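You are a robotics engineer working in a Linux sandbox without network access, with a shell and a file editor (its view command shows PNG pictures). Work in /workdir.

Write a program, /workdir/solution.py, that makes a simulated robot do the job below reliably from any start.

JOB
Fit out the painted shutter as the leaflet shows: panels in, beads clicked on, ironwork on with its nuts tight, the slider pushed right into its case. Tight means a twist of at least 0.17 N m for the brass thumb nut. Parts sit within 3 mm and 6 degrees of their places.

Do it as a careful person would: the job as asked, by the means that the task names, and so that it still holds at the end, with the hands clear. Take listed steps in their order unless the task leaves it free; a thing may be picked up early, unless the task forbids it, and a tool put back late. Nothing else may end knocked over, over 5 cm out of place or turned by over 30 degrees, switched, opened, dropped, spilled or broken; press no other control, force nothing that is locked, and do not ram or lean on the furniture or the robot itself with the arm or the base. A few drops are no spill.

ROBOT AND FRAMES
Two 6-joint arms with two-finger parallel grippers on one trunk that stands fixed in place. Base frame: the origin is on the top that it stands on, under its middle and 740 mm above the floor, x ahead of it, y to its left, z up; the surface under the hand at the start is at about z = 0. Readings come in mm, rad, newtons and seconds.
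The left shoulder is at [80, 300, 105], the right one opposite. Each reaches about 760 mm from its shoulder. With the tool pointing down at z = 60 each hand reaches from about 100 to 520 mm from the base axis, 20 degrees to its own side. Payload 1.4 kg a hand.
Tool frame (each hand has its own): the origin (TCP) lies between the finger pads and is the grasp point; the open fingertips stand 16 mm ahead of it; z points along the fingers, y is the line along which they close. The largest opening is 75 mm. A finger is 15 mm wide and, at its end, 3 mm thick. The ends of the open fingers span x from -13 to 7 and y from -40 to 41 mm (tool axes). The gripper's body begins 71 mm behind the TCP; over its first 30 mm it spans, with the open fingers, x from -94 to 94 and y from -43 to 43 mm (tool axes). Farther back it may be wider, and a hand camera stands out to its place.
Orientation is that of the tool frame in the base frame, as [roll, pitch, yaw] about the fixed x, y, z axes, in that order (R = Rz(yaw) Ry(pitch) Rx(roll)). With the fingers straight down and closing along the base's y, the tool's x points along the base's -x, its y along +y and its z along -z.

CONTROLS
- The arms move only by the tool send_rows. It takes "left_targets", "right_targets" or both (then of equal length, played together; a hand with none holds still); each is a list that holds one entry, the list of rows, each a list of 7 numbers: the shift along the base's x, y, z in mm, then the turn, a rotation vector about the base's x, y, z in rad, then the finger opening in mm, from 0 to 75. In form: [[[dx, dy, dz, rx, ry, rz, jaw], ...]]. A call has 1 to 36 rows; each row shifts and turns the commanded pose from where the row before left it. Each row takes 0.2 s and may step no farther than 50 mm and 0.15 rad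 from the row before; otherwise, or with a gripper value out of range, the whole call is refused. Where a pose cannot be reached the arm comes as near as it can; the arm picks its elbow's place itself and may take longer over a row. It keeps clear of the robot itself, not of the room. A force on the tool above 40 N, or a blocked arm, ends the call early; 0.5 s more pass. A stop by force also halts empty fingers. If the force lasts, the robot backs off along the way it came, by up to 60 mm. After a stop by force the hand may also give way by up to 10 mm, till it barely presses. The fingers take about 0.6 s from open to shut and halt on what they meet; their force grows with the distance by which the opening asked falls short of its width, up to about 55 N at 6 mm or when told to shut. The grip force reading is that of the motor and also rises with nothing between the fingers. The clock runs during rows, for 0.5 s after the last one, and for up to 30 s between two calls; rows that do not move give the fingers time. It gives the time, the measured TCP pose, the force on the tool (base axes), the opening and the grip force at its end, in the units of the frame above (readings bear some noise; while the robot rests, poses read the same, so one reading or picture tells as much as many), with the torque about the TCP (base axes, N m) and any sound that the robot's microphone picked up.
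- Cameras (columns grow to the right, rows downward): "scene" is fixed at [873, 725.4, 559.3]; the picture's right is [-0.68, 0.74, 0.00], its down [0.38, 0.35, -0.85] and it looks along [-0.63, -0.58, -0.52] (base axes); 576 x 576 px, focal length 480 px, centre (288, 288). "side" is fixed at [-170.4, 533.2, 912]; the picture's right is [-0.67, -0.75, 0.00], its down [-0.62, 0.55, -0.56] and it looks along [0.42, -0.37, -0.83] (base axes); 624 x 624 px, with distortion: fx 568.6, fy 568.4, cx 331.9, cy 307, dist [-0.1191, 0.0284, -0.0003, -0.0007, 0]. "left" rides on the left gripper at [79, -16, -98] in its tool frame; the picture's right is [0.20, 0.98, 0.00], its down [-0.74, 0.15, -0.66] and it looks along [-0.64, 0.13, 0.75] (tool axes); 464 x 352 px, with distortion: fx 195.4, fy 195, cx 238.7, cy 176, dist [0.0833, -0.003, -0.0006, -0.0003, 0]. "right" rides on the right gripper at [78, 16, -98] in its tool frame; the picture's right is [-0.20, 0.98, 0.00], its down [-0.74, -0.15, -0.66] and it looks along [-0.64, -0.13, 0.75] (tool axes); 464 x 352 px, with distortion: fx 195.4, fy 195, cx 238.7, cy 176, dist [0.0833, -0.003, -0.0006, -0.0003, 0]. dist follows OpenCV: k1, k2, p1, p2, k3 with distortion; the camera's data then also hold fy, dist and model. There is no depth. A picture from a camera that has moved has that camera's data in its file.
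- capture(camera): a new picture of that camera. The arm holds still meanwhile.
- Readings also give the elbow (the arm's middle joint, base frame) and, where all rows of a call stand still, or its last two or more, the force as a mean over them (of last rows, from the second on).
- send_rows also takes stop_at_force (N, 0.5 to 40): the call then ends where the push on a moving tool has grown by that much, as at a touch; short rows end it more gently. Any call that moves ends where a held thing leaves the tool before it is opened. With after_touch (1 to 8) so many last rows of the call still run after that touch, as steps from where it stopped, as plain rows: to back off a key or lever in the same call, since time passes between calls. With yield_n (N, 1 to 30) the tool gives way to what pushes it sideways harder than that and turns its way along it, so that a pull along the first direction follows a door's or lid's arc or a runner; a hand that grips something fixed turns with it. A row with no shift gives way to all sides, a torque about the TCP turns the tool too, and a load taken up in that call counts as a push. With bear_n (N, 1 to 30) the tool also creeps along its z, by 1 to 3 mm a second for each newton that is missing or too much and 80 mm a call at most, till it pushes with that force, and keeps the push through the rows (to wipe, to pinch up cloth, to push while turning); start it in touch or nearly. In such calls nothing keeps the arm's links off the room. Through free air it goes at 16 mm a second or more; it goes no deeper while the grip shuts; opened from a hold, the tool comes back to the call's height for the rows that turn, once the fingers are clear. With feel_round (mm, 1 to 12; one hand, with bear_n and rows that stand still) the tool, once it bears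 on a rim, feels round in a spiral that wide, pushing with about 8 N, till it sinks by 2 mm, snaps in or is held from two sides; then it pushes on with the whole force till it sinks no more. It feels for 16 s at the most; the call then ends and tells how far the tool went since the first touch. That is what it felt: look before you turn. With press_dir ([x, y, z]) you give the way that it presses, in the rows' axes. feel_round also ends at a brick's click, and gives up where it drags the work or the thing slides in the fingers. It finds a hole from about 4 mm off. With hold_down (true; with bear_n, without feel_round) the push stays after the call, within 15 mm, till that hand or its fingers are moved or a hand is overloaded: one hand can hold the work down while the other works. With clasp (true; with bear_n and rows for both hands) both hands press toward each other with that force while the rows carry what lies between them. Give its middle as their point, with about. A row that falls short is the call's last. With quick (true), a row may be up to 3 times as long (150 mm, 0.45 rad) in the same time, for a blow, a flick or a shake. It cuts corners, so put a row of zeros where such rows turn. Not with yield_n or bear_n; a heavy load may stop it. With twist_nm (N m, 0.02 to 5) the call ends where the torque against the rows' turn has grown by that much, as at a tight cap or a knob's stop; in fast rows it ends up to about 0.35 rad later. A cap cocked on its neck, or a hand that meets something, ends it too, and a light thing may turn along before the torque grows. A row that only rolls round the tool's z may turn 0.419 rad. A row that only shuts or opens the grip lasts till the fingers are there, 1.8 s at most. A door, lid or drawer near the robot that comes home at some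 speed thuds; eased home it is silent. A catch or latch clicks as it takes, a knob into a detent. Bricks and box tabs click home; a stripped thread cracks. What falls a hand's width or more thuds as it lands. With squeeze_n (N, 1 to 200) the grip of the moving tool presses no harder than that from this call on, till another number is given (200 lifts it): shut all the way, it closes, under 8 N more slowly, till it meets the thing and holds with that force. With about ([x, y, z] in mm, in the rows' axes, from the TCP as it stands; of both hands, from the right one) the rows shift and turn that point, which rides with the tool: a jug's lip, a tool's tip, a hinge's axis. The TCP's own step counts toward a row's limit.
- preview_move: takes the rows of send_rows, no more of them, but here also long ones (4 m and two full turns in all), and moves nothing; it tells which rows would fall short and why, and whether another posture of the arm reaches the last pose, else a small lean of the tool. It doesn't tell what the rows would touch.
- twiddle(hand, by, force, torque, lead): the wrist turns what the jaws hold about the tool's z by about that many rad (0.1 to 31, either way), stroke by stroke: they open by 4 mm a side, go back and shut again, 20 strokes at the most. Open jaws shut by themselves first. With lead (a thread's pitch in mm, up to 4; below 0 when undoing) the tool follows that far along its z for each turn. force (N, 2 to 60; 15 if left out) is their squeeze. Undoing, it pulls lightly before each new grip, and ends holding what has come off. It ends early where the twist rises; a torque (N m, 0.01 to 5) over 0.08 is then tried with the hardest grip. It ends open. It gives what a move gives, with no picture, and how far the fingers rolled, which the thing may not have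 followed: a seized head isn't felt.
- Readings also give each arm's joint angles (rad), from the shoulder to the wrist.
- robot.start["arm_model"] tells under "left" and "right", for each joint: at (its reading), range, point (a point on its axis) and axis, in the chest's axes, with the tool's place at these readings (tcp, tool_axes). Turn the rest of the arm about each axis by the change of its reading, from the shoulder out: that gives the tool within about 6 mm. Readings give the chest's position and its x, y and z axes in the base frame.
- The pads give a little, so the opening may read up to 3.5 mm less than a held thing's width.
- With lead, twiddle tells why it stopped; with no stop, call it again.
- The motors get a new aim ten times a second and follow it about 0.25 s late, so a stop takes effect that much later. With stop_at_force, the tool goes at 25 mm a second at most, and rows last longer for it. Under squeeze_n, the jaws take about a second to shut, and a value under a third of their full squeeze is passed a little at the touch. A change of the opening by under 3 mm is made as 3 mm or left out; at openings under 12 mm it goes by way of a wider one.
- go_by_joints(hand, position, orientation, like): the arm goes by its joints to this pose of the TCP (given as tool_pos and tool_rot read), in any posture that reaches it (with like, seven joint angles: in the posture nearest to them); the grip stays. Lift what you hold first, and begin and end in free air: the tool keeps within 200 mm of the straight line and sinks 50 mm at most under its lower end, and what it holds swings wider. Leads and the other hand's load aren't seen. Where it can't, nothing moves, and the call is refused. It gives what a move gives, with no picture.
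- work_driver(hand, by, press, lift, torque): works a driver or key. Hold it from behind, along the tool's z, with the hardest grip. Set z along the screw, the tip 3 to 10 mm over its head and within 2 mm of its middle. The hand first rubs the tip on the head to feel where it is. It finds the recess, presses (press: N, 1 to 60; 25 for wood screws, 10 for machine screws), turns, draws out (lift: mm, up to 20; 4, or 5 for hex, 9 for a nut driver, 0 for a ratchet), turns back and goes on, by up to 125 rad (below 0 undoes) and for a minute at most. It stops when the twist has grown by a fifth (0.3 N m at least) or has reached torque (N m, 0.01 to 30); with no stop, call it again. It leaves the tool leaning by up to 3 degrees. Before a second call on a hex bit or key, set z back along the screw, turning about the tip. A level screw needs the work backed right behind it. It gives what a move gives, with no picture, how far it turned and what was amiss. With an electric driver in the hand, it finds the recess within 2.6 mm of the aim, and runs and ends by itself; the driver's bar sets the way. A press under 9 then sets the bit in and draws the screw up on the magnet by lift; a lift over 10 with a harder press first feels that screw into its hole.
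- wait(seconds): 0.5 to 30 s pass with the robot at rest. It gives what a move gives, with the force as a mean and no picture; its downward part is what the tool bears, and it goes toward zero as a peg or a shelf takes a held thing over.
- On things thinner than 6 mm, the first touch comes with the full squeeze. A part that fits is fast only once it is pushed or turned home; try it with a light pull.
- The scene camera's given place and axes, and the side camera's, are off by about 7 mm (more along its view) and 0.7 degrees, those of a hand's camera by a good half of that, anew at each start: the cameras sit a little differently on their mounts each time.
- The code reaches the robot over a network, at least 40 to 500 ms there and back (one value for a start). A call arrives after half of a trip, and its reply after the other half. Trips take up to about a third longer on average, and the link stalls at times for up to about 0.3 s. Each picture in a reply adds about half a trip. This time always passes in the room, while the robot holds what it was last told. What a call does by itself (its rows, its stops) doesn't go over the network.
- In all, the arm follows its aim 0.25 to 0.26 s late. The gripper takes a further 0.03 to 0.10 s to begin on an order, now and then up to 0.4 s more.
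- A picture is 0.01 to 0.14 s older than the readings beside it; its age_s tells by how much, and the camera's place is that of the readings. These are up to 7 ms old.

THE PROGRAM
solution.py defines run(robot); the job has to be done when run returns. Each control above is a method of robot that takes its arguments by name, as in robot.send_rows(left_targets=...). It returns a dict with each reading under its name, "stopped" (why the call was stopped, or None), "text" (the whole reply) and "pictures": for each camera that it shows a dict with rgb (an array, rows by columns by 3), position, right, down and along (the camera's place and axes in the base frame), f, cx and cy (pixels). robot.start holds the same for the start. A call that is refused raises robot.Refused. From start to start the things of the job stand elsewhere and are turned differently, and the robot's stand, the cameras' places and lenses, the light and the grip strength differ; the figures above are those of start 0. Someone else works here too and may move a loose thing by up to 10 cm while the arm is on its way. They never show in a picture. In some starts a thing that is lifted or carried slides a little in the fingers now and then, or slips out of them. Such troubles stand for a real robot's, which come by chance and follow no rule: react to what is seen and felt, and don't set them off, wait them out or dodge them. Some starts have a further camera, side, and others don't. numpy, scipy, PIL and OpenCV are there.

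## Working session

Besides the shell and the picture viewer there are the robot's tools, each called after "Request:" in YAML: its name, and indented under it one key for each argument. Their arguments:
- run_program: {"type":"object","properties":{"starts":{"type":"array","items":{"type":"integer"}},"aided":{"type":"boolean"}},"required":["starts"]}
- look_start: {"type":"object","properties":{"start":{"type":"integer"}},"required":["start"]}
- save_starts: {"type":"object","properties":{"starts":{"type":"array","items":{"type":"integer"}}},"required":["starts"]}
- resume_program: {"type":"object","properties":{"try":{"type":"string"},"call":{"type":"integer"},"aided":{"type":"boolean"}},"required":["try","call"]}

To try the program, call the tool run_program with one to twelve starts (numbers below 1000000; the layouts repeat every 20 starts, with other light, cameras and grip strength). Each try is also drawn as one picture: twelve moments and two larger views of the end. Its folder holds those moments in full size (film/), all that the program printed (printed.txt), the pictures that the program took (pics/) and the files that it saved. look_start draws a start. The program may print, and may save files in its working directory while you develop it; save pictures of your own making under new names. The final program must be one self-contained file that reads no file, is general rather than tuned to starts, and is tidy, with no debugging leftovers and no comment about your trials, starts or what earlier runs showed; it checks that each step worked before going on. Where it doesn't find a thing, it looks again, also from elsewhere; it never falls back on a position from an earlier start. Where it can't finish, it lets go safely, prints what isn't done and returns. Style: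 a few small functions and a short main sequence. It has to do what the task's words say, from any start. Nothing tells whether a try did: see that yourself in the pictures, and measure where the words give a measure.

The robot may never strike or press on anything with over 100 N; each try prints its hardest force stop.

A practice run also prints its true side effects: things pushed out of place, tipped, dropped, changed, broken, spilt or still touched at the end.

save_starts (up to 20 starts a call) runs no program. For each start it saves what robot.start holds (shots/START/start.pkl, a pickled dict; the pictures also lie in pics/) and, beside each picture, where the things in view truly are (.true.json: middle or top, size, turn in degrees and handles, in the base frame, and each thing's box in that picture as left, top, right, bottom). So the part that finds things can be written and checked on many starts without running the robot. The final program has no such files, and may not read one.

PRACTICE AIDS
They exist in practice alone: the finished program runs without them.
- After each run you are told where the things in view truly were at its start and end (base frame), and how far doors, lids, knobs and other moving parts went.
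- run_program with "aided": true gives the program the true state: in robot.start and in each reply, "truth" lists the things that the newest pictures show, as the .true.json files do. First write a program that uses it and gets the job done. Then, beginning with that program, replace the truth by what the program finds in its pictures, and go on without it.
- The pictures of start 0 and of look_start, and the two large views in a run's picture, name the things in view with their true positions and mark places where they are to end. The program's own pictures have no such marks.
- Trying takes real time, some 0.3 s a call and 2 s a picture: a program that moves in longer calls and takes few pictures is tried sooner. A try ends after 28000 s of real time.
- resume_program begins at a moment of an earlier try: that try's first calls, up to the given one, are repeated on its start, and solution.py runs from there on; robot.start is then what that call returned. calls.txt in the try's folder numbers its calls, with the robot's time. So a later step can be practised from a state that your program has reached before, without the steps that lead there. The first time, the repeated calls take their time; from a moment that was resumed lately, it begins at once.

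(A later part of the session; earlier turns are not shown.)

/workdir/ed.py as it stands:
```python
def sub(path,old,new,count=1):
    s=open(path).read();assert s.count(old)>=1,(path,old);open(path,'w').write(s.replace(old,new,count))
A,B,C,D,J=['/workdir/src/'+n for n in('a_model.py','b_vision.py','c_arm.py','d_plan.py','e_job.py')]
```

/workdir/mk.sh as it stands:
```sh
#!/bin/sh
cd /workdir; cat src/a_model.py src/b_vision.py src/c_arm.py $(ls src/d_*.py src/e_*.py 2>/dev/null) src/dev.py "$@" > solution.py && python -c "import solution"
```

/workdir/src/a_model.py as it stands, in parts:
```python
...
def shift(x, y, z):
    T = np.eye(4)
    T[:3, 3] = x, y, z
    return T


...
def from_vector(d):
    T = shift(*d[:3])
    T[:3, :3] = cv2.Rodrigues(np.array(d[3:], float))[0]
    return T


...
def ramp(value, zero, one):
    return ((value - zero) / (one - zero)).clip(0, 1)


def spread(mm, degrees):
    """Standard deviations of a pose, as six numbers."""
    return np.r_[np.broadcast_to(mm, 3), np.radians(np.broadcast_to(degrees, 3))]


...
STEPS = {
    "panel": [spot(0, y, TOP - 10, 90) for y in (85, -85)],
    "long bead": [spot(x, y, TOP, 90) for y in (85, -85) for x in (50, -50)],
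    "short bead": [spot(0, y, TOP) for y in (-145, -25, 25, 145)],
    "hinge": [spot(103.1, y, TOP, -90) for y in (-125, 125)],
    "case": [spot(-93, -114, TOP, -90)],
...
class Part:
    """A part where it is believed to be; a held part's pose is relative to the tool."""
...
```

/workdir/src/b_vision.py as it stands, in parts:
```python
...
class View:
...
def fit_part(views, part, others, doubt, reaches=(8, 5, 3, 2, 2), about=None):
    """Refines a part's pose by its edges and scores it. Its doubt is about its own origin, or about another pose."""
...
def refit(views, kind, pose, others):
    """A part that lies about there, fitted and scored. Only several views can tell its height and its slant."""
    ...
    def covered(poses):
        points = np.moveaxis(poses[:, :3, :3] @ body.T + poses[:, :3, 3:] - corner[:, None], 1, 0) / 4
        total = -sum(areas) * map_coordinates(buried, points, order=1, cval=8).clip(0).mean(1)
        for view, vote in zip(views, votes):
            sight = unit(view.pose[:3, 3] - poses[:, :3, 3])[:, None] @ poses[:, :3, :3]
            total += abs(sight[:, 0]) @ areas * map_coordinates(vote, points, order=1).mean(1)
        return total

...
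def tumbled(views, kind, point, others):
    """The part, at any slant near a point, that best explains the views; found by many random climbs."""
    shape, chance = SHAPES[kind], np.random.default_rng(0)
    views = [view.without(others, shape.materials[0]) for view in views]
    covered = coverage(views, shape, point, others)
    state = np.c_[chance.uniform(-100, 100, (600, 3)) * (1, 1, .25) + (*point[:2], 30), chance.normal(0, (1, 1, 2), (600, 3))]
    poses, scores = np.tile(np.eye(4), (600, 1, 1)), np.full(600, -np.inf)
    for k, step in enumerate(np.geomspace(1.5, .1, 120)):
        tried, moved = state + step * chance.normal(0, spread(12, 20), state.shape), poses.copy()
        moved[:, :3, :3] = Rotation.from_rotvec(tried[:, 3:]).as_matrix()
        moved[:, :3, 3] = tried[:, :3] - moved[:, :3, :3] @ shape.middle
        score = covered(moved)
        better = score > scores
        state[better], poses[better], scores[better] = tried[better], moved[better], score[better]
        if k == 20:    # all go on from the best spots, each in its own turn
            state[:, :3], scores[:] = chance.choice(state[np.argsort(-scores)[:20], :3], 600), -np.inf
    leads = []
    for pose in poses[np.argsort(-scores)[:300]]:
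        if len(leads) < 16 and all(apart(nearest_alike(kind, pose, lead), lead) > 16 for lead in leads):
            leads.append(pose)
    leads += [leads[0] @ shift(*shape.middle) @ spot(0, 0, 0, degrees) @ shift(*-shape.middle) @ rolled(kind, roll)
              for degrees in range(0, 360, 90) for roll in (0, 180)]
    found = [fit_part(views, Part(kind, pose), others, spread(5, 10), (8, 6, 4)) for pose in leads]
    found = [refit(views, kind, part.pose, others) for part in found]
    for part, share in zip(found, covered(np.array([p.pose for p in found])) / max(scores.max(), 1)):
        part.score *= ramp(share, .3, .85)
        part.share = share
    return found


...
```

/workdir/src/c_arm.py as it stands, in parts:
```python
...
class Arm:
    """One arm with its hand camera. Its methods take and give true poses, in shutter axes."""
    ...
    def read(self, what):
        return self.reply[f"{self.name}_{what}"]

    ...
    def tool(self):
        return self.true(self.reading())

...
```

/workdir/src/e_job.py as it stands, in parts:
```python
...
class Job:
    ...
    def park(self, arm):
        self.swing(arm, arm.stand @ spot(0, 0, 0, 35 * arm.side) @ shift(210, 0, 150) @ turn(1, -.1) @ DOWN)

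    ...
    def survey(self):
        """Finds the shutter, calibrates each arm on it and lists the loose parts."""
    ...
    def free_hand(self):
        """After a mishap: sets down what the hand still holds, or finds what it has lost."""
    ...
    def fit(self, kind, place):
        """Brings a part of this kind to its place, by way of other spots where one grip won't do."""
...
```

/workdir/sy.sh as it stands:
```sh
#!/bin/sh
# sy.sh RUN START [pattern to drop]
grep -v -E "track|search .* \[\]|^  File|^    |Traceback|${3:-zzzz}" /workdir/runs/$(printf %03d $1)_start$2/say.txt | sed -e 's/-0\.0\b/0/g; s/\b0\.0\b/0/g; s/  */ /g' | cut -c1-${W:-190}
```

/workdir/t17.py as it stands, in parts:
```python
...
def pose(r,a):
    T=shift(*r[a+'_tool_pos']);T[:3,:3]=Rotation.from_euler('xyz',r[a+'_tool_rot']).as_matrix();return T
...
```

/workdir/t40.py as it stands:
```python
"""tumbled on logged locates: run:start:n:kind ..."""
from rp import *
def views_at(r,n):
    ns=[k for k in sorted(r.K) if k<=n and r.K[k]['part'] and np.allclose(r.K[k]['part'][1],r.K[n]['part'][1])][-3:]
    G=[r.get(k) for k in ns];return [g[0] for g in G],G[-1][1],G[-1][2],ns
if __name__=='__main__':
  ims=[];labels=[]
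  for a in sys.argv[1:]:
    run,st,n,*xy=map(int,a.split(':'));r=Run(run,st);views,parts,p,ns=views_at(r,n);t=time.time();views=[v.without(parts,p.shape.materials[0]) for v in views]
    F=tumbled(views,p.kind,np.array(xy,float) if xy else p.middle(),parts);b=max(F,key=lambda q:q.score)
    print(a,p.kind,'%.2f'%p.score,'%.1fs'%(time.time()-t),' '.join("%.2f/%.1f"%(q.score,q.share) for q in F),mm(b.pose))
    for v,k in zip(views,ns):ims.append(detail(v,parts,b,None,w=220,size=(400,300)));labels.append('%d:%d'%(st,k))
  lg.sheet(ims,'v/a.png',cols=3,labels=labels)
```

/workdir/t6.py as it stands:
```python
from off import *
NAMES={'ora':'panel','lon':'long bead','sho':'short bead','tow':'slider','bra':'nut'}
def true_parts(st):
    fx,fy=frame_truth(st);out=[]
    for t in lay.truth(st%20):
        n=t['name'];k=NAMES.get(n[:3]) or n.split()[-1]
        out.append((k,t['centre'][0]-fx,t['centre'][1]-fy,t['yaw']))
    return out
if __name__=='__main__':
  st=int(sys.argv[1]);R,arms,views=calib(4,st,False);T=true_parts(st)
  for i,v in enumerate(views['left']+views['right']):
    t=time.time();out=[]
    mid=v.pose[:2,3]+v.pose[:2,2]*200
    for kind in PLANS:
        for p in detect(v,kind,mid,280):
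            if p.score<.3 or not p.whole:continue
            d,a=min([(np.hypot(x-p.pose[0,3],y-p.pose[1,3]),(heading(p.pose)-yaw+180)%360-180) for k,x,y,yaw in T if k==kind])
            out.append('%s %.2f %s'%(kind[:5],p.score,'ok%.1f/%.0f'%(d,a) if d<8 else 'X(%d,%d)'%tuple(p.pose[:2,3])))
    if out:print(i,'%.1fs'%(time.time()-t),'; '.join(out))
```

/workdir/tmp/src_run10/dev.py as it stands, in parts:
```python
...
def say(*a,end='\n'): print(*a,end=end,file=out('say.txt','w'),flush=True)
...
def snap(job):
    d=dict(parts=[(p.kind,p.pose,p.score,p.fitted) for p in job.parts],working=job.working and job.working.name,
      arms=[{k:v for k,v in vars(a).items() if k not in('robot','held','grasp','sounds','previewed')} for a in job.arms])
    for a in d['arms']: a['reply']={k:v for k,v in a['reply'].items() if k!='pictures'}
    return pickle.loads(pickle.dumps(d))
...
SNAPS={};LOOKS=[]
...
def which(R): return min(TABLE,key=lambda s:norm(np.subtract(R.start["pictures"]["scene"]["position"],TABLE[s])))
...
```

```bash
cd /workdir && python - <<'E'
from ed import *
sub(B,'''    found = [fit_part(views, Part(kind, pose), others, spread(5, 10), (8, 6, 4)) for pose in leads]
    found = [refit(views, kind, part.pose, others) for part in found]
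    for part, share in zip(found, covered(np.array([p.pose for p in found])) / max(scores.max(), 1)):
        part.score *= ramp(share, .3, .85)
        part.share = share
    return found
''','''
    def fitted(pose):
        part = refit(views, kind, fit_part(views, Part(kind, pose), others, spread(5, 10), (8, 6, 4)).pose, others)
        part.score *= ramp(covered(part.pose[None])[0] / max(scores.max(), 1), .3, .85)
        return part

    best = max(map(fitted, leads), key=lambda p: p.score)
    return [best] + [fitted(best.pose @ from_vector(d)) for d in chance.normal(0, spread(3, 5), (10, 6))]
''')
sub('t40.py','"%.2f/%.1f"%(q.score,q.share)','"%.2f"%q.score')
E
python t40.py  10:17:525:103:125 10:18:480:103:-125 10:18:541:103:-125; W=150 ./sy.sh 10 19 "confirm|at grip|hover|pressed|result" | grep -n -A40 "^nut" | head -90
```

```text
10:17:525:103:125 hinge 0.43 12.0s 0.35 0.15 0.72 0.73 0.36 0.30 0.35 0.73 0.72 0.33 0.38 (126.9 117.7 35.4 -41.4 41.4 -82.9)
10:18:480:103:-125 hinge 0.34 14.7s 0.30 0.19 0.26 0.27 0.28 0.22 0.25 0.27 0.27 0.23 0.25 (98.8 -129.1 46.7 -0.1 1.8 155.3)
10:18:541:103:-125 hinge 0.38 12.1s 0.44 0.21 0.23 0.34 0.40 0.20 0.40 0.15 0.22 0.40 0.32 (124.7 -130.3 38.6 34.8 33.0 87.6)
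55:nut 564 right tilt 0 cost 3.7 (88.1 -417.8 9.0 0 0 0.2) -> (-185.0 -160.0 0 0 0 0)
56- set down 579 (0 0.5 -0.5 -0.1 -0.1 0.3) F[ 0.1 -0.4 1. ] w22.8 row 1: FORCE
57:nut 583 left tilt 0 cost 0.4 (-185.0 -159.5 0 0 0 0.3) -> (88.3 125.0 39.7 0 0 60.0)
58- in? 602 (-1.1 0.6 6.4 -0.3 0.5 0) F[-1.6 1.7 8.3] w22.4 
59- stroke 34 2 
60- stop 2 -0.04 (0.7 0.8 1.0 0 0.1 -1.1) F[-2. 0.7 0.7] w22.4 row 9: the torque grew by the amount asked 0.01 0.05 0.05 0.03 0.01 0.02 0.00 0.02 0.06 0.
61- stop 5 0.01 (-0.9 0.7 1.1 -0.1 -0.4 1.6) F[ 1.7 -0.3 3.2] w22.4 row 5: the torque grew by the amount asked 0.05 -0.02 0.01 0.06 0.04 0.02 0.04 0.05 0
62- stop 9 -0.02 (-1.4 0.4 0.3 0.1 0.1 -0.2) F[0.9 0.1 0.7] w22.4 row 2: the torque grew by the amount asked 0.02 -0.03 -0.01 -0.04 -0.02 -0.01 -0.01 0.0
63- stop 12 -0.01 (-17.0 0.3 1.4 1.1 -4.5 2.1) F[-0.6 -1.3 -0.3] w0.7 row 11: the held thing left the tool 0.10 0.12 0.10 0.07 0.16 0.13 0.18 0.24 0.31 s
64:nut 700 right tilt 0 cost 0.4 (144.1 -417.8 9.0 0 0 -0.2) -> (88.3 -125.0 39.7 0 0 40.0)
65- TROUBLE 714 it slipped out of the fingers F[-2.3 -0.1 -0.9] w0.0 row 6: the held thing left the tool
66- locate 0.79 721 nut 3 0.79 0.34 0.27 0.00 (149.2 -291.0 8.0 0.9 -0.8 -0.4)
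67:nut 721 right tilt 1 cost 0.4 (149.2 -291.0 8.0 0.9 -0.8 -0.4) -> (88.3 -125.0 39.7 0 0 20.0)
68- in? 747 (-0.3 -2.0 8.6 -0.5 -0.6 0) F[-0.2 1.5 10.1] w22.4 
69- in? 748 (-1.2 -1.3 9.1 -0.3 -1.6 -0.7) F[ 0.2 -0.3 4.6] w22.4 went since the first touch: [0, -0.4, 0]
70- in? 750 (-0.8 -1.9 7.9 -0.7 -0.2 0.3) F[-0.9 -0.6 10.6] w22.4 
71- in? 766 (-0.1 -1.7 8.0 -0.3 -0.8 -0.3) F[-1.7 -0.6 10.5] w22.4 
72- in? 767 (-0.8 -0.8 8.7 0.1 -1.5 -0.9) F[-1.2 -0.8 4.8] w22.4 went since the first touch: [0, -0.4, 0]
73- in? 769 (-0.2 -2.1 7.6 -0.8 -0.7 0.4) F[-0.1 -0.8 9.7] w22.4 
74- in? 786 (0.2 -2.6 7.9 -0.6 -0.3 -0.1) F[-2.3 -0.6 9. ] w22.4 
75- in? 787 (-0.6 -2.5 8.1 -0.5 -1.5 -0.2) F[-1.1 -1.2 5.1] w22.4 went since the first touch: [0.2, -0.5, -0.1]
76- in? 789 (0 -3.1 7.5 -0.4 -0.3 0) F[-2.3 -0.2 9.8] w22.4 
77- in? 807 (-0.9 -0.3 8.7 -0.7 -0.7 0.2) F[-1.2 1.5 9.1] w22.4 
78- in? 808 (-1.2 0 8.9 -0.8 -2.1 -0.1) F[1.3 1.5 7.6] w22.4 went since the first touch: [0, -0.3, -0.1]
79- in? 810 (-1.4 -0.5 7.9 -0.8 -0.9 0) F[-1.5 0. 9.7] w22.4 
80- in? 828 (-1.0 -1.7 8.3 -0.4 -0.4 -0.6) F[-1.8 1.1 10.1] w22.4 
81- in? 829 (-1.3 -0.7 8.5 -0.4 -1.8 -1.1) F[0.1 0.6 5.4] w22.4 went since the first touch: [0, -0.4, -0.1]
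82- in? 831 (-1.1 -2.0 7.6 -0.7 -0.5 -0.3) F[-1.1 -0.3 10. ] w22.4 
83- in? 847 (0.7 0.5 4.1 0.2 0.1 0.3) F[-0.4 0.9 10.9] w22.4 
84- stroke 35 2 
85- stop 2 -0.06 (0.5 -0.7 -0.6 0.5 0.8 3.0) F[-3.9 -2.6 -0.2] w22.4 row 10: the torque grew by the amount asked 0.02 0.02 0.00 0.00 0.02 0.07 0.03 0.03 
86- stop 3 -0.06 (-1.2 -1.6 0.6 0.1 -0.6 1.2) F[0.9 1.4 3.1] w22.8 row 4: the torque grew by the amount asked 0.03 0.07 0.05 0.06 0.03 0.06 0.07 0.04 0.0
87- stop 6 -0.03 (0 -1.6 1.4 1.0 -0.4 -1.3) F[-0.7 -0.8 0.1] w22.8 row 13: the torque grew by the amount asked -0.04 0.01 0.02 0.01 0.05 0.07 0.05 -0.01 
88- stop 7 -0.02 (-0.3 -1.3 1.2 0.1 0.6 0.8) F[-2.5 -0.8 0.1] w22.1 row 9: the torque grew by the amount asked -0.01 -0.00 0.02 -0.00 0.02 -0.00 -0.04 -0
89- stop 10 -0.01 (0.6 -0.6 0.4 0.3 0.8 -1.1) F[-3.1 -0.9 0. ] w22.4 row 9: the torque grew by the amount asked -0.01 -0.02 -0.00 -0.00 0.02 -0.04 0.04 -
90- stop 11 -0.05 (-0.2 -0.7 0.5 -0.1 0.1 -3.1) F[1. 1. 3.1] w22.1 row 7: the torque grew by the amount asked 0.13 0.12 0.19 0.18 0.16 0.18 0.28 0.28 str
91:nut 981 right tilt 0 cost 3.5 (-94.8 -395.8 9.0 0 0 0.2) -> (-185.0 -120.0 0 0 0 0)
92- set down 993 (0.1 -0.3 0.4 0 0.2 -0.2) F[ 0.4 -0.8 -0.3] w22.4 row 1: FORCE
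93:nut 997 left tilt 0 cost 0.4 (-184.9 -120.3 0 0 0 -0.2) -> (-93.0 175.0 39.7 0 0 80.0)
94- in? 1019 (0.2 0.9 6.4 0 0 0.1) F[-1.1 2. 10.1] w22.1 
95- stroke 37 0 
96- stop 3 -0.05 (-0.4 0.4 -0.6 0.1 -0.6 -2.4) F[-0.2 -0.2 2.3] w22.4 row 5: the torque grew by the amount asked -0.01 0.02 0.04 0.04 0.05 0.02 0.07 0.02
97- stop 9 -0.00 (-0.1 0.7 -0.3 -0.1 0.1 -0.1) F[ 1.5 -0.7 -0.3] w22.4 row 2: the torque grew by the amount asked 0.02 0.05 0.04 0.05 0.06 0.05 0.07 0.07
98- stop 10 -0.21 (0.2 1.3 0.7 0 -0.4 -0.7) F[-0.7 0.6 0.6] w22.1 row 11: the torque grew by the amount asked 0.23 0.25 0.32 strokes 10 True {''}
99:nut 1089 right tilt 0 cost 0.5 (-24.9 -417.8 9.0 0 0 0) -> (-93.0 15.0 39.7 0 0 40.0)
100- in? 1114 (0.7 -0.1 6.0 0.2 -0.7 0.2) F[0.1 1.7 7.7] w22.4 
101- stroke 35 6 
102- stop 2 -0.04 (1.3 -0.1 0.8 0.6 0.4 -2.7) F[-0.5 -3.1 0.1] w22.8 row 12: the torque grew by the amount asked 0.05 0.05 0.01 0.02 0.03 0.03 0.05 0.01 0
103- stop 6 -0.06 (-1.5 0.1 0.7 0 -0.2 -2.5) F[0.9 2.6 3.2] w22.4 row 8: the torque grew by the amount asked 0.00 0.02 0.00 0.02 -0.00 -0.00 -0.02 -0.00 -
104- stop 9 -0.04 (-0.6 0.3 0.7 0.1 0 3.5) F[0.8 3.2 4.3] w22.8 row 9: the torque grew by the amount asked 0.04 0.01 0.02 -0.02 -0.00 0.03 -0.02 0.01 0.03
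105- stop 10 -0.05 (-1.3 -0.9 0.9 0.7 -0.1 2.4) F[-1.3 -2.1 0. ] w22.4 row 12: the torque grew by the amount asked -0.03 -0.01 0.05 0.04 0.07 0.13 0.11 0.
106- locate 0.71 1219 nut 3 0.41 0.37 0.32 0.33 (27.4 -485.2 19.8 -173.1 8.2 -0.7)
107:nut 1219 right tilt 7 cost 5.7 (27.4 -485.2 19.8 -173.1 8.2 -0.7) -> (0 -400.0 28.6 68.9 166.3 0)
108- set down 1231 (0.6 -1.3 0.9 0 -0.1 0.1) F[2.1 1.5 9.5] w22.4 
109- locate 0.76 1242 nut 3 0.75 0.54 0.75 0.76 (-0.3 -400.2 27.5 -64.8 -166.5 -1.3)
110:nut 1242 right tilt 2 cost 5.6 (-0.3 -400.2 27.5 -64.8 -166.5 -1.3) -> (0 -400.0 28.6 68.9 166.3 0)
111- set down 1254 (0.1 0.1 0.4 0 -0.2 0.1) F[-0.7 1.1 0.5] w22.4 row 1: FORCE
112- locate 0.80 1264 nut 3 0.76 0.57 0.30 0.80 (0.4 -401.6 27.4 -70.0 -164.4 -1.0)
113:nut 1264 right tilt 1 cost 5.6 (0.4 -401.6 27.4 -70.0 -164.4 -1.0) -> (0 -400.0 28.6 68.9 166.3 0)
114- set down 1278 (0.9 -1.1 1.7 -0.2 0.1 -0.2) F[0.6 1.8 6.1] w22.4 
115- locate 0.78 1288 nut 3 0.78 0.62 0.68 0.78 (-1.0 -400.5 27.5 -64.7 -165.9 -1.3)
116:nut 1288 right tilt 2 cost 5.6 (-1.0 -400.5 27.5 -64.7 -165.9 -1.3) -> (0 -400.0 28.6 68.9 166.3 0)
117- set down 1300 (0.5 -0.3 1.1 0.2 -0.1 0.3) F[0.7 0.4 6.4] w22.4 
118- locate 0.79 1311 nut 3 0.78 0.71 0.78 0.79 (-0.3 -401.8 27.5 -67.4 -165.5 -1.2)
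119:nut 1311 right tilt 1 cost 5.6 (-0.3 -401.8 27.5 -67.4 -165.5 -1.2) -> (0 -400.0 28.6 68.9 166.3 0)
120- set down 1327 (-0.6 -1.1 1.5 0 0 0.3) F[-0.5 1.5 7.2] w22.4 
121- locate 0.79 1338 nut 3 0.53 0.71 0.50 0.79 (0 -402.1 27.5 -67.7 -165.1 -1.8)
122:nut 1338 right tilt 2 cost 5.6 (0 -402.1 27.5 -67.7 -165.1 -1.8) -> (0 -400.0 28.6 68.9 166.3 0)
123- set down 1353 (-0.3 -0.8 1.2 0.1 0.1 0.1) F[ 1.3 -0.6 5.6] w22.4 
124- locate 0.81 1364 nut 3 0.61 0.80 0.80 0.81 (0.3 -401.7 27.7 -67.3 -165.5 -1.6)
125:nut 1364 right tilt 2 cost 5.6 (0.3 -401.7 27.7 -67.3 -165.5 -1.6) -> (0 -400.0 28.6 68.9 166.3 0)
126- set down 1376 (0.3 0.3 1.1 0 -0.1 0.1) F[-1.1 0. 0.3] w22.4 row 1: FORCE
127- locate 0.79 1386 nut 3 0.66 0.50 0.74 0.79 (0.2 -400.7 27.6 -64.2 -166.7 -0.9)
128:nut 1386 right tilt 1 cost 5.6 (0.2 -400.7 27.6 -64.2 -166.7 -0.9) -> (0 -400.0 28.6 68.9 166.3 0)
129- set down 1403 (0.5 1.1 1.3 0 -0.1 0.1) F[0.3 0.6 6.2] w22.4 
130- locate 0.81 1414 nut 3 0.78 0.67 0.24 0.81 (0.9 -400.8 27.4 -67.6 -165.3 -2.1)
131:nut 1414 right tilt 2 cost 5.6 (0.9 -400.8 27.4 -67.6 -165.3 -2.1) -> (0 -400.0 28.6 68.9 166.3 0)
132- set down 1427 (-0.9 0.6 1.0 0.1 0 0.3) F[-0.3 1.1 3.4] w22.4 
133- locate 0.81 1437 nut 3 0.80 0.81 0.50 0.81 (1.8 -401.0 27.4 -70.6 -164.2 -1.9)
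134:nut 1437 right tilt 2 cost 5.6 (1.8 -401.0 27.4 -70.6 -164.2 -1.9) -> (0 -400.0 28.6 68.9 166.3 0)
135- set down 1452 (0.8 0 1.8 0 0.1 0) F[1.9 1.3 7.2] w22.4 
136- locate 0.82 1463 nut 3 0.79 0.66 0.79 0.82 (-0.4 -401.2 27.4 -67.1 -165.6 -2.1)
137:nut 1463 right tilt 2 cost 5.6 (-0.4 -401.2 27.4 -67.1 -165.6 -2.1) -> (0 -400.0 28.6 68.9 166.3 0)
138- set down 1476 (-0.5 0.6 0.6 0.1 -0.1 0.1) F[0.6 0. 2.8] w22.8 row 1: FORCE
139- locate 0.77 1486 nut 3 0.57 0.46 0.70 0.77 (1.3 -400.9 27.5 -67.5 -165.2 -1.7)
140:nut 1486 right tilt 2 cost 5.6 (1.3 -400.9 27.5 -67.5 -165.2 -1.7) -> (0 -400.0 28.6 68.9 166.3 0)
141- set down 1498 (-0.6 0.1 1.2 -0.3 -0.2 0) F[2. 1.6 8. ] w22.8 
142- locate 0.80 1509 nut 3 0.65 0.72 0.80 0.79 (1.1 -401.3 27.4 -178.1 8.3 2.0)
143:nut 1509 right tilt 2 cost 5.6 (1.1 -401.3 27.4 -178.1 8.3 2.0) -> (0 -400.0 28.6 68.9 166.3 0)
144- set down 1522 (0.6 -0.5 1.5 0 0.2 -0.1) F[0. 0.7 4. ] w22.8 
```

```bash
cd /workdir && cat t30.py; for f in runs/008_start*/say.txt runs/009_start*/say.txt runs/010_start*/say.txt; do awk -v f=$f '/^(panel|long|short|hinge|case|handle|nut|slider)/{last=$0} /TROUBLE.*slipped/{getline nxt; print substr(f,6,12), substr(last,1,125); print "     ", substr($0,1,14), substr(nxt,1,110)}' $f; done | sed -e 's/-0\.0\b/0/g; s/\b0\.0\b/0/g' | head -70
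```

```text
import lg,numpy as np,re,sys
np.set_printoptions(precision=1,suppress=True,linewidth=200)
run=int(sys.argv[1])
for st in map(int,sys.argv[2:]):
    L=lg.log(run,st);t=open(lg.rundir(run,st)+'/say.txt').read()
    for m in re.finditer(r'in\? (\d+) \(([^)]*)\)[^\n]*\n  stroke',t):
        n=int(m.group(1));a='left' if 'left_targets' in L[n][1] else 'right'
        p0=np.array(L[n][2][a+'_tool_pos']);s='%2d %4d %s'%(st,n,' '.join(m.group(2).split()[:3]).ljust(14))
        p=np.array(L[n+1][2][a+'_tool_pos']);exp=p+np.sum(L[n+2][1][a+'_targets'][0],0)[:3]
        r=L[n+2][2]
        s+=' | dev %s F %s M %s w%.1f %s'%(np.array(r[a+'_tool_pos'])-exp,np.array(r[a+'_force']),r[a+'_moment'],r[a+'_gripper_width'],(r['stopped'] or '')[11:17])
        print(re.sub(' +',' ',s))
008_start0/s nut 564 left tilt 2 cost 0.4 (88.7 125.3 40.8 -0.5 -1.6 -20.7) -> (88.3 125.0 39.7 0 0 0)
        TROUBLE 633    locate 640 nut 3 0.46 0.46 0.18 0.00 (88.3 135.8 66.4 122.6 31.3 -6.3)
008_start0/s nut 647 left tilt 10 cost 0.4 (89.9 125.7 45.9 10.4 -1.6 -40.8) -> (88.3 125.0 39.7 0 0 0)
        TROUBLE 700    locate 707 nut 3 0.47 0.43 0.44 0.00 (77.1 133.3 63.6 77.6 86.7 14.7)
008_start0/s nut 782 left tilt 3 cost 0.4 (89.5 125.7 42.1 0.8 -3.2 -100.0) -> (88.3 125.0 39.7 0 0 0)
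        TROUBLE 837    locate 844 nut 3 0.47 0.48 0.57 0.00 (89.7 125.6 42.0 0.5 -1.6 -1.0)
008_start0/s nut 844 left tilt 2 cost 0.4 (89.7 125.6 42.0 0.5 -1.6 -1.0) -> (88.3 125.0 39.7 0 0 0)
        TROUBLE 918    locate 925 nut 3 0.35 0.45 0.37 0.00 (94.6 120.3 47.7 0.1 -31.9 -144.6)
008_start1/s panel 62 left tilt 15 cost 0.2 (-88.6 382.5 9.0 0 0 90.0) -> (0 -85.0 26.7 0 0 -90.0)
        TROUBLE 73 i   locate 80 panel 3 0.22 0.79 0.79 0.02 (-7.0 311.9 20.4 -9.6 3.8 44.2)
008_start1/s nut 570 left tilt 0 cost 0.4 (-185.6 -160.1 0 0 0 -0.1) -> (88.3 125.0 39.7 0 0 60.0)
        TROUBLE 583    locate 591 nut 3 0.74 0.00 (-182.9 -161.3 -0.1 -0.4 -1.0 0.3)
008_start1/s nut 591 left tilt 1 cost 0.4 (-182.9 -161.3 -0.1 -0.4 -1.0 0.3) -> (88.3 125.0 39.7 0 0 60.0)
        TROUBLE 602    locate 610 nut 3 0.41 0.16 0.73 0.00 (-91.1 -102.6 54.9 -1.5 -1.2 -0.1)
008_start1/s nut 701 right tilt 0 cost 0.4 (141.1 -404.7 9.0 0 0 -0.2) -> (88.3 -125.0 39.7 0 0 40.0)
        TROUBLE 712    locate 719 nut 3 0.76 0.32 0.75 0.00 (144.7 -296.7 14.2 59.2 -11.6 -22.6)
008_start1/s nut 1055 right tilt 0 cost 0.5 (90.3 -39.8 36.7 0 0 45.1) -> (88.3 -125.0 39.7 0 0 -100.0)
        TROUBLE 1066   locate 1073 nut 3 0.70 0.48 0.69 0.05 (88.7 -124.3 41.6 1.0 0.1 -0.2)
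008_start10/ nut 537 right tilt 0 cost 3.6 (88.0 -418.2 9.0 0 0 -0.2) -> (-90.0 80.0 36.7 0 0 45.0)
        TROUBLE 547    locate 554 nut 3 0.84 0.36 0.30 0.01 (116.9 -323.4 8.5 1.6 -0.6 1.6)
008_start15/ short bead 299 left tilt 0 cost 0 (-51.7 531.3 0 0 0 136.0) -> (0 145.0 36.7 0 0 0)
        TROUBLE 311    locate 318 short bead 3 0.87 0.02 (45.8 366.4 8.8 -0.8 -0.9 83.8)
008_start15/ hinge 372 left tilt 5 cost 0 (155.5 394.5 9.0 0 0 -89.8) -> (103.1 125.0 36.7 0 0 -90.0)
        TROUBLE 385    locate 392 hinge 3 0.87 0.39 (175.4 312.6 9.5 0 0 -93.3)
008_start15/ handle 496 left tilt 10 cost 0.1 (207.4 125.6 9.1 -0.2 -0.4 89.1) -> (-93.0 95.0 36.7 0 0 90.0)
        TROUBLE 507    locate 514 handle 3 0.11 0.19 0.48 0.00 (107.6 82.2 39.9 1.4 -1.6 92.7)
008_start15/ nut 562 left tilt 0 cost 0.4 (-90.5 -241.6 9.0 0 0 0.2) -> (88.3 125.0 39.7 0 0 80.0)
        TROUBLE 572    locate 579 nut 3 0.63 0.50 0.42 0.00 (16.4 -47.0 47.8 70.3 68.5 68.0)
008_start5/s nut 580 right tilt 1 cost 0.4 (87.7 125.7 40.8 0.5 0.9 -100.8) -> (88.3 125.0 39.7 0 0 80.0)
        TROUBLE 618    locate 626 nut 3 0.44 0.12 0.54 0.00 (83.8 128.1 47.3 -0.2 5.5 135.7)
008_start5/s nut 626 right tilt 4 cost 0.6 (83.8 128.1 47.3 -2.5 3.9 75.7) -> (88.3 125.0 39.7 0 0 -60.0)
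        TROUBLE 669    locate 676 nut 3 0.42 0.26 0.47 0.01 (86.6 117.2 60.9 -30.1 124.5 111.9)
008_start5/s nut 697 right tilt 3 cost 0.6 (84.8 127.5 46.1 -3.3 1.2 -62.7) -> (88.3 125.0 39.7 0 0 160.0)
        TROUBLE 738    locate 745 nut 3 0.84 0.84 0.58 0.00 (87.9 125.4 42.5 0.1 -0.6 -0.5)
008_start5/s nut 745 right tilt 1 cost 0.4 (87.9 125.4 42.5 -0.8 -0.3 159.5) -> (88.3 125.0 39.7 0 0 0)
        TROUBLE 797    locate 804 nut 3 0.47 0.28 0.53 0.11 (81.0 127.9 49.8 11.7 17.5 60.7)
010_start10/ panel 30 left tilt 0 cost 0 (-115.3 398.6 9.0 0.1 0 122.9) -> (0 85.0 26.7 0 0 90.0)
        TROUBLE 40 i   locate 0.83 47 panel 3 0.83 0.14 0.15 0.02 (-52.7 347.1 9.6 0.2 0.2 114.3)
010_start10/ slider 1317 right tilt 0 cost 0 (184.9 -316.4 9.0 0 0 -90.0) -> (-93.0 -150.0 40.5 0 0 -90.0)
        TROUBLE 1326   locate 0.70 1333 slider 3 0.70 0.11 0.11 0.01 (181.3 -297.3 14.1 63.7 -62.4 -71.9)
010_start11/ nut 674 right tilt 4 cost 0.4 (97.8 -122.9 44.6 3.3 -3.0 -46.8) -> (88.3 -125.0 39.7 0 0 0)
        TROUBLE 800    locate 0.77 808 nut 3 0.77 0.08 0.10 0.03 (-61.8 -370.7 14.8 25.3 -1.6 -38.1)
010_start15/ short bead 220 left tilt 0 cost 0 (34.2 243.0 9.0 0 0 0.1) -> (0 -145.0 36.7 0 0 0)
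        TROUBLE 229    locate 0.88 236 short bead 3 0.88 0.43 0.18 0.88 (35.3 243.1 8.7 0.8 -0.3 0.1)
010_start15/ nut 1456 right tilt 0 cost 3.4 (25.9 -447.6 9.0 0 0 0.3) -> (0 -240.0 9.0 0 0 45.0)
        TROUBLE 1467   locate 0.84 1474 nut 3 0.84 0.82 0.01 0.01 (15.0 -264.9 8.6 -1.3 -0.3 -0.7)
010_start17/ long bead 121 right tilt 0 cost 0 (23.5 -304.6 9.0 0 0 90.2) -> (50.0 85.0 36.7 0 0 90.0)
        TROUBLE 131    locate 0.88 138 long bead 3 0.88 0.84 0.68 0.00 (83.7 -7.8 37.1 -0.9 -0.8 89.9)
010_start17/ hinge 415 left tilt 40 cost 1.8 (185.8 435.3 9.0 0 0 67.6) -> (103.1 125.0 36.7 0 0 -90.0)
        TROUBLE 517    locate 0.43 525 hinge 3 0.43 0.21 0.36 0.15 (196.7 -55.2 11.8 1.1 0.5 180.0)
010_start17/ handle 801 right tilt 10 cost 0.4 (185.5 105.4 9.1 -0.3 -0.1 89.9) -> (-93.0 95.0 36.7 0 0 -90.0)
        TROUBLE 810    locate 0.77 817 handle 3 0.77 0.30 0.13 0.77 (187.9 104.8 9.3 -0.6 -0.1 89.6)
010_start18/ hinge 480 left tilt 20 cost 0.4 (179.9 384.4 8.9 0.1 0 91.9) -> (103.1 -125.0 36.7 0 0 -90.0)
        TROUBLE 533    locate 0.38 541 hinge 3 0.31 0.36 0.38 0.17 (175.6 -108.9 12.2 -1.8 1.7 -178.9)
010_start19/ case 444 right tilt 30 cost 1.0 (185.4 -104.0 9.0 0 0 -90.0) -> (-93.0 -114.0 36.7 0 0 -90.0)
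        TROUBLE 457    locate 0.81 464 case 3 0.81 0.81 0.24 0.08 (164.8 -136.2 8.7 0.1 0.2 -92.3)
010_start19/ nut 700 right tilt 0 cost 0.4 (144.1 -417.8 9.0 0 0 -0.2) -> (88.3 -125.0 39.7 0 0 40.0)
        TROUBLE 714    locate 0.79 721 nut 3 0.79 0.34 0.27 0.00 (149.2 -291.0 8.0 0.9 -0.8 -0.4)
```

```bash
cd /workdir && cat > exp/e8.py <<'E'
def whole(job,R,skip=True,before=lambda kind,k:None):
    for kind,places in STEPS.items():
        for k,place in enumerate(places):
            SNAPS[R.n]=snap(job);before(kind,k)
            try: job.fit(kind,place)
            except Trouble as t:
                say('FAILED',kind,k,t);print('FAILED',kind,k,t)
                if not skip:return
                try: job.free_hand()
                except Trouble as t: say('free',t)
    job.park(job.working);say('END')
def begin(R):
    job=Job(R);job.survey()
    say('start',which(R),'missing',[k for k in STEPS if sum(p.kind==k for p in job.parts)<len(STEPS[k])],' '.join('%s%.2f'%(p.kind[:2],p.score) for p in job.parts))
    return job
def main(R): whole(begin(R),R,False)
E
cat > exp/e9.py <<'E'
# drop experiment
WALL=4300
DROPS={'panel':(1,1),'long bead':(1,0,1,0),'short bead':(0,1,0,1),'hinge':(1,1),'case':(2,),'handle':(2,),'nut':(1,1,1,1,2),'slider':(3,)}
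TODO=[0]
_swing=Job.swing;_call=Arm.call;_sits=Job.sits;_search=Job.search
RNG=np.random.default_rng()
def swing(job,arm,goal,jaw=None):
    arm.doom=bool(arm.held) and TODO[0]>0 and (arm.tool()@arm.held.pose)[2,2]>.9 and (goal@arm.held.pose)[2,2]>.99
    return _swing(job,arm,goal,jaw)
def call(arm,control,**k):
    if getattr(arm,'doom',0):
        arm.doom=False;TODO[0]-=1;rows=k[arm.name+'_targets'][0];at=int(RNG.integers(0,len(rows)))
        rows=[list(r) for r in (rows+[[0]*7]*2)[:at+2]]
        for r in rows[at:]:r[6]=float(arm.read('gripper_width')+10)
        k[arm.name+'_targets']=[(rows+[[0.]*7]*2)[:36]];say('  DROP',arm.robot.n,at)
    return _call(arm,control,**k)
def sits(job,part,place,views):
    return _sits(job,part,shift(0,0,4.5*(part.kind=='nut'))@place,views) or part.kind=='nut'
Job.swing=swing;Arm.call=call;Job.sits=sits;Job.tighten=lambda *a:True
def main(R):
    def before(kind,k):TODO[0]=DROPS[kind][k]
    whole(begin(R),R,True,before)
E
./mk.sh exp/e8.py && (timeout 560 python -u mock.py 17 5 > tmp/m17.txt 2>&1 & timeout 560 python -u mock.py 18 4 > tmp/m18.txt 2>&1; wait); for s in 17 18; do grep -E "TROUBLE|FAILED|locate|Trace|Error|left over|END|drop|unreach|search|start" tmp/m$s.txt | cut -c1-140 | head -40; done
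```

```text
start 17 missing [] lo0.86 lo0.86 ca0.81 sl0.87 lo0.85 lo0.84 ha0.75 sh0.87 pa0.77 pa0.76 sh0.84 sh0.83 sh0.82 hi0.79 nu0.84 hi0.76 nu0.82 n
   mock drop long bead 0 [ -16.6 -288.9   80.5]
  TROUBLE 131 it slipped out of the fingers F[-0.5 -0.5  0.1] w0.0 
  locate 0.86 138 long bead 3 0.86 0.20 0.18 0.86 (-16.9 -289.1 8.5 0.5 1.0 101.2)
   mock drop long bead 90 [  -2.6 -115.5   80.3]
  TROUBLE 197 it slipped out of the fingers F[-0.5 -0.5  0.1] w0.0 
  locate 0.77 204 long bead 3 0.77 0.30 0.77 0.04 (-9.0 -112.9 55.8 87.8 50.7 56.0)
  locate 0.86 226 long bead 3 0.86 0.86 0.41 0.86 (1.2 -280.6 8.7 0.2 -0.0 89.7)
   mock drop short bead 90 [ -3.4 -40.5  77.3]
  TROUBLE 261 it slipped out of the fingers F[-0.5 -0.5  0.1] w0.0 
  locate 0.76 268 short bead 3 0.76 0.76 0.29 0.29 (-4.6 -33.8 52.0 92.2 16.5 0.7)
  locate 0.85 290 short bead 3 0.85 0.64 0.51 0.85 (-89.5 80.2 36.7 0.4 0.1 90.0)
   mock drop short bead 0 [ 34.  243.   77.1]
  TROUBLE 324 it slipped out of the fingers F[-0.5 -0.5  0.1] w0.0 
  locate 0.87 331 short bead 3 0.87 0.03 0.09 0.87 (33.9 243.0 9.1 -0.0 0.2 -19.6)
   mock drop short bead -90 [ 10.6 168.9  71.9]
  TROUBLE 390 it slipped out of the fingers F[-0.5 -0.5  0.1] w0.0 
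  locate 0.68 397 short bead 3 0.68 0.67 0.68 0.06 (6.8 163.3 47.5 29.2 108.4 106.5)
  locate 0.86 419 short bead 3 0.86 0.85 0.34 0.86 (-89.3 80.3 36.7 0.2 0.6 -89.2)
   mock drop hinge 0 [169.3 224.2  87.1]
  TROUBLE 453 it slipped out of the fingers F[-0.5 -0.5  0.1] w0.0 
  locate 0.75 460 hinge 3 0.75 0.74 0.37 0.22 (168.0 223.6 14.5 -1.4 7.0 2.9)
   mock drop hinge 0 [ 11.2 196.9  78.2]
  TROUBLE 511 it slipped out of the fingers F[-0.5 -0.5  0.1] w0.0 
  locate 0.78 518 hinge 3 0.27 0.14 0.78 0.15 (11.2 193.4 34.7 -24.4 13.2 59.0)
   mock drop case 0 [  13.3 -114.5   79.3]
  TROUBLE 570 it slipped out of the fingers F[-0.5 -0.5  0.1] w0.0 
  locate 0.72 577 case 3 0.72 0.11 0.23 0.07 (13.2 -114.4 49.8 0.2 0.2 -116.8)
   mock drop nut 90 [  95.9 -399.3   83.6]
  TROUBLE 635 it slipped out of the fingers F[-0.5 -0.5  0.1] w0.0 
  locate 0.75 642 nut 3 0.75 0.29 0.32 0.75 (95.3 -389.5 20.4 89.9 3.4 3.4)
   mock drop nut 90 [  -0.1 -279.8   17.5]
  locate 0.82 664 nut 3 0.82 0.43 0.82 0.82 (-6.9 -286.8 20.3 42.6 100.9 100.2)
  locate 0.89 686 nut 3 0.87 0.28 0.89 (-0.1 -240.1 9.2 -0.1 0.6 136.3)
   mock drop nut 0 [  14.  -208.9   79.8]
  TROUBLE 695 it slipped out of the fingers F[-0.5 -0.5  0.1] w0.0 
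start 18 missing [] ca0.84 lo0.88 lo0.88 lo0.88 lo0.86 sl0.84 ha0.74 pa0.79 sh0.85 hi0.82 pa0.76 hi0.81 sh0.83 sh0.83 sh0.81 nu0.84 nu0.84 n
   mock drop long bead -90 [-154.1 -110.3   80.8]
  TROUBLE 106 it slipped out of the fingers F[-0.6 -0.8 -0.1] w0.0 
  locate 0.85 113 long bead 3 0.85 0.85 0.27 0.06 (-160.4 -108.3 14.2 66.4 44.1 64.7)
  locate 0.86 135 long bead 3 0.86 0.78 0.29 0.86 (90.8 39.7 36.6 0.1 0.0 89.9)
   mock drop long bead 180 [50.1 85.3 50.6]
  TROUBLE 150 it slipped out of the fingers F[-0.6 -0.8 -0.1] w0.0 
  locate 0.84 157 long bead 3 0.84 0.18 0.53 0.84 (50.1 85.4 36.3 0.1 0.1 95.0)
   mock drop long bead 180 [50.1 85.3 43. ]
  TROUBLE 177 it does not sit fast in its place F[-0.6 -0.8 -0.1] w75.0 
  locate 0.84 184 long bead 3 0.84 0.18 0.61 0.84 (50.1 85.4 36.2 0.0 -0.1 95.0)
   mock drop long bead 180 [50.1 85.3 43. ]
  TROUBLE 203 it does not sit fast in its place F[-0.6 -0.8 -0.1] w75.0 
  locate 0.82 210 long bead 3 0.82 0.27 0.61 0.82 (50.0 85.3 36.2 -0.0 0.3 94.9)
   mock drop long bead 180 [50.1 85.3 43. ]
  TROUBLE 229 it does not sit fast in its place F[-0.6 -0.8 -0.1] w75.0 
  locate 0.82 236 long bead 3 0.82 0.18 0.61 0.82 (50.0 85.2 36.3 0.1 0.3 94.9)
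   mock drop long bead 180 [50.1 85.3 43. ]
  TROUBLE 255 it does not sit fast in its place F[-0.6 -0.8 -0.1] w75.0 
  locate 0.83 262 long bead 3 0.83 0.18 0.62 0.83 (50.0 85.4 36.2 0.1 0.0 95.0)
   mock drop long bead 180 [50.1 85.3 43. ]
  TROUBLE 281 it does not sit fast in its place F[-0.6 -0.8 -0.1] w75.0 
  locate 0.83 288 long bead 3 0.83 0.28 0.61 0.83 (50.1 85.4 36.2 -0.2 -0.1 95.0)
   mock drop long bead 180 [50.1 85.3 43. ]
  TROUBLE 307 it does not sit fast in its place F[-0.6 -0.8 -0.1] w75.0 
  locate 0.83 314 long bead 3 0.83 0.18 0.62 0.83 (50.1 85.3 36.2 -0.2 -0.1 95.0)
   mock drop long bead 180 [50.1 85.3 43. ]
  TROUBLE 333 it does not sit fast in its place F[-0.6 -0.8 -0.1] w75.0 
  locate 0.83 340 long bead 3 0.83 0.18 0.62 0.83 (50.1 85.3 36.2 -0.2 -0.1 95.0)
   mock drop long bead 180 [50.1 85.3 43. ]
  TROUBLE 359 it does not sit fast in its place F[-0.6 -0.8 -0.1] w75.0 
  locate 0.84 366 long bead 3 0.84 0.21 0.62 0.84 (50.0 85.4 36.2 0.1 0.1 95.0)
   mock drop long bead 180 [50.1 85.3 43. ]
  TROUBLE 385 it does not sit fast in its place F[-0.6 -0.8 -0.1] w75.0 
  locate 0.84 392 long bead 3 0.84 0.28 0.62 0.84 (50.0 85.4 36.2 0.1 0.0 95.0)
   mock drop long bead 180 [50.1 85.3 43. ]
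  TROUBLE 411 it does not sit fast in its place F[-0.6 -0.8 -0.1] w75.0 
  locate 0.83 418 long bead 3 0.83 0.24 0.61 0.83 (50.0 85.3 36.2 0.0 0.1 95.0)
   mock drop long bead 180 [50.1 85.3 43. ]
  TROUBLE 437 it does not sit fast in its place F[-0.6 -0.8 -0.1] w75.0 
```

```bash
cd /workdir && ./mk.sh exp/e8.py exp/e9.py
```

```text
(no output)
```

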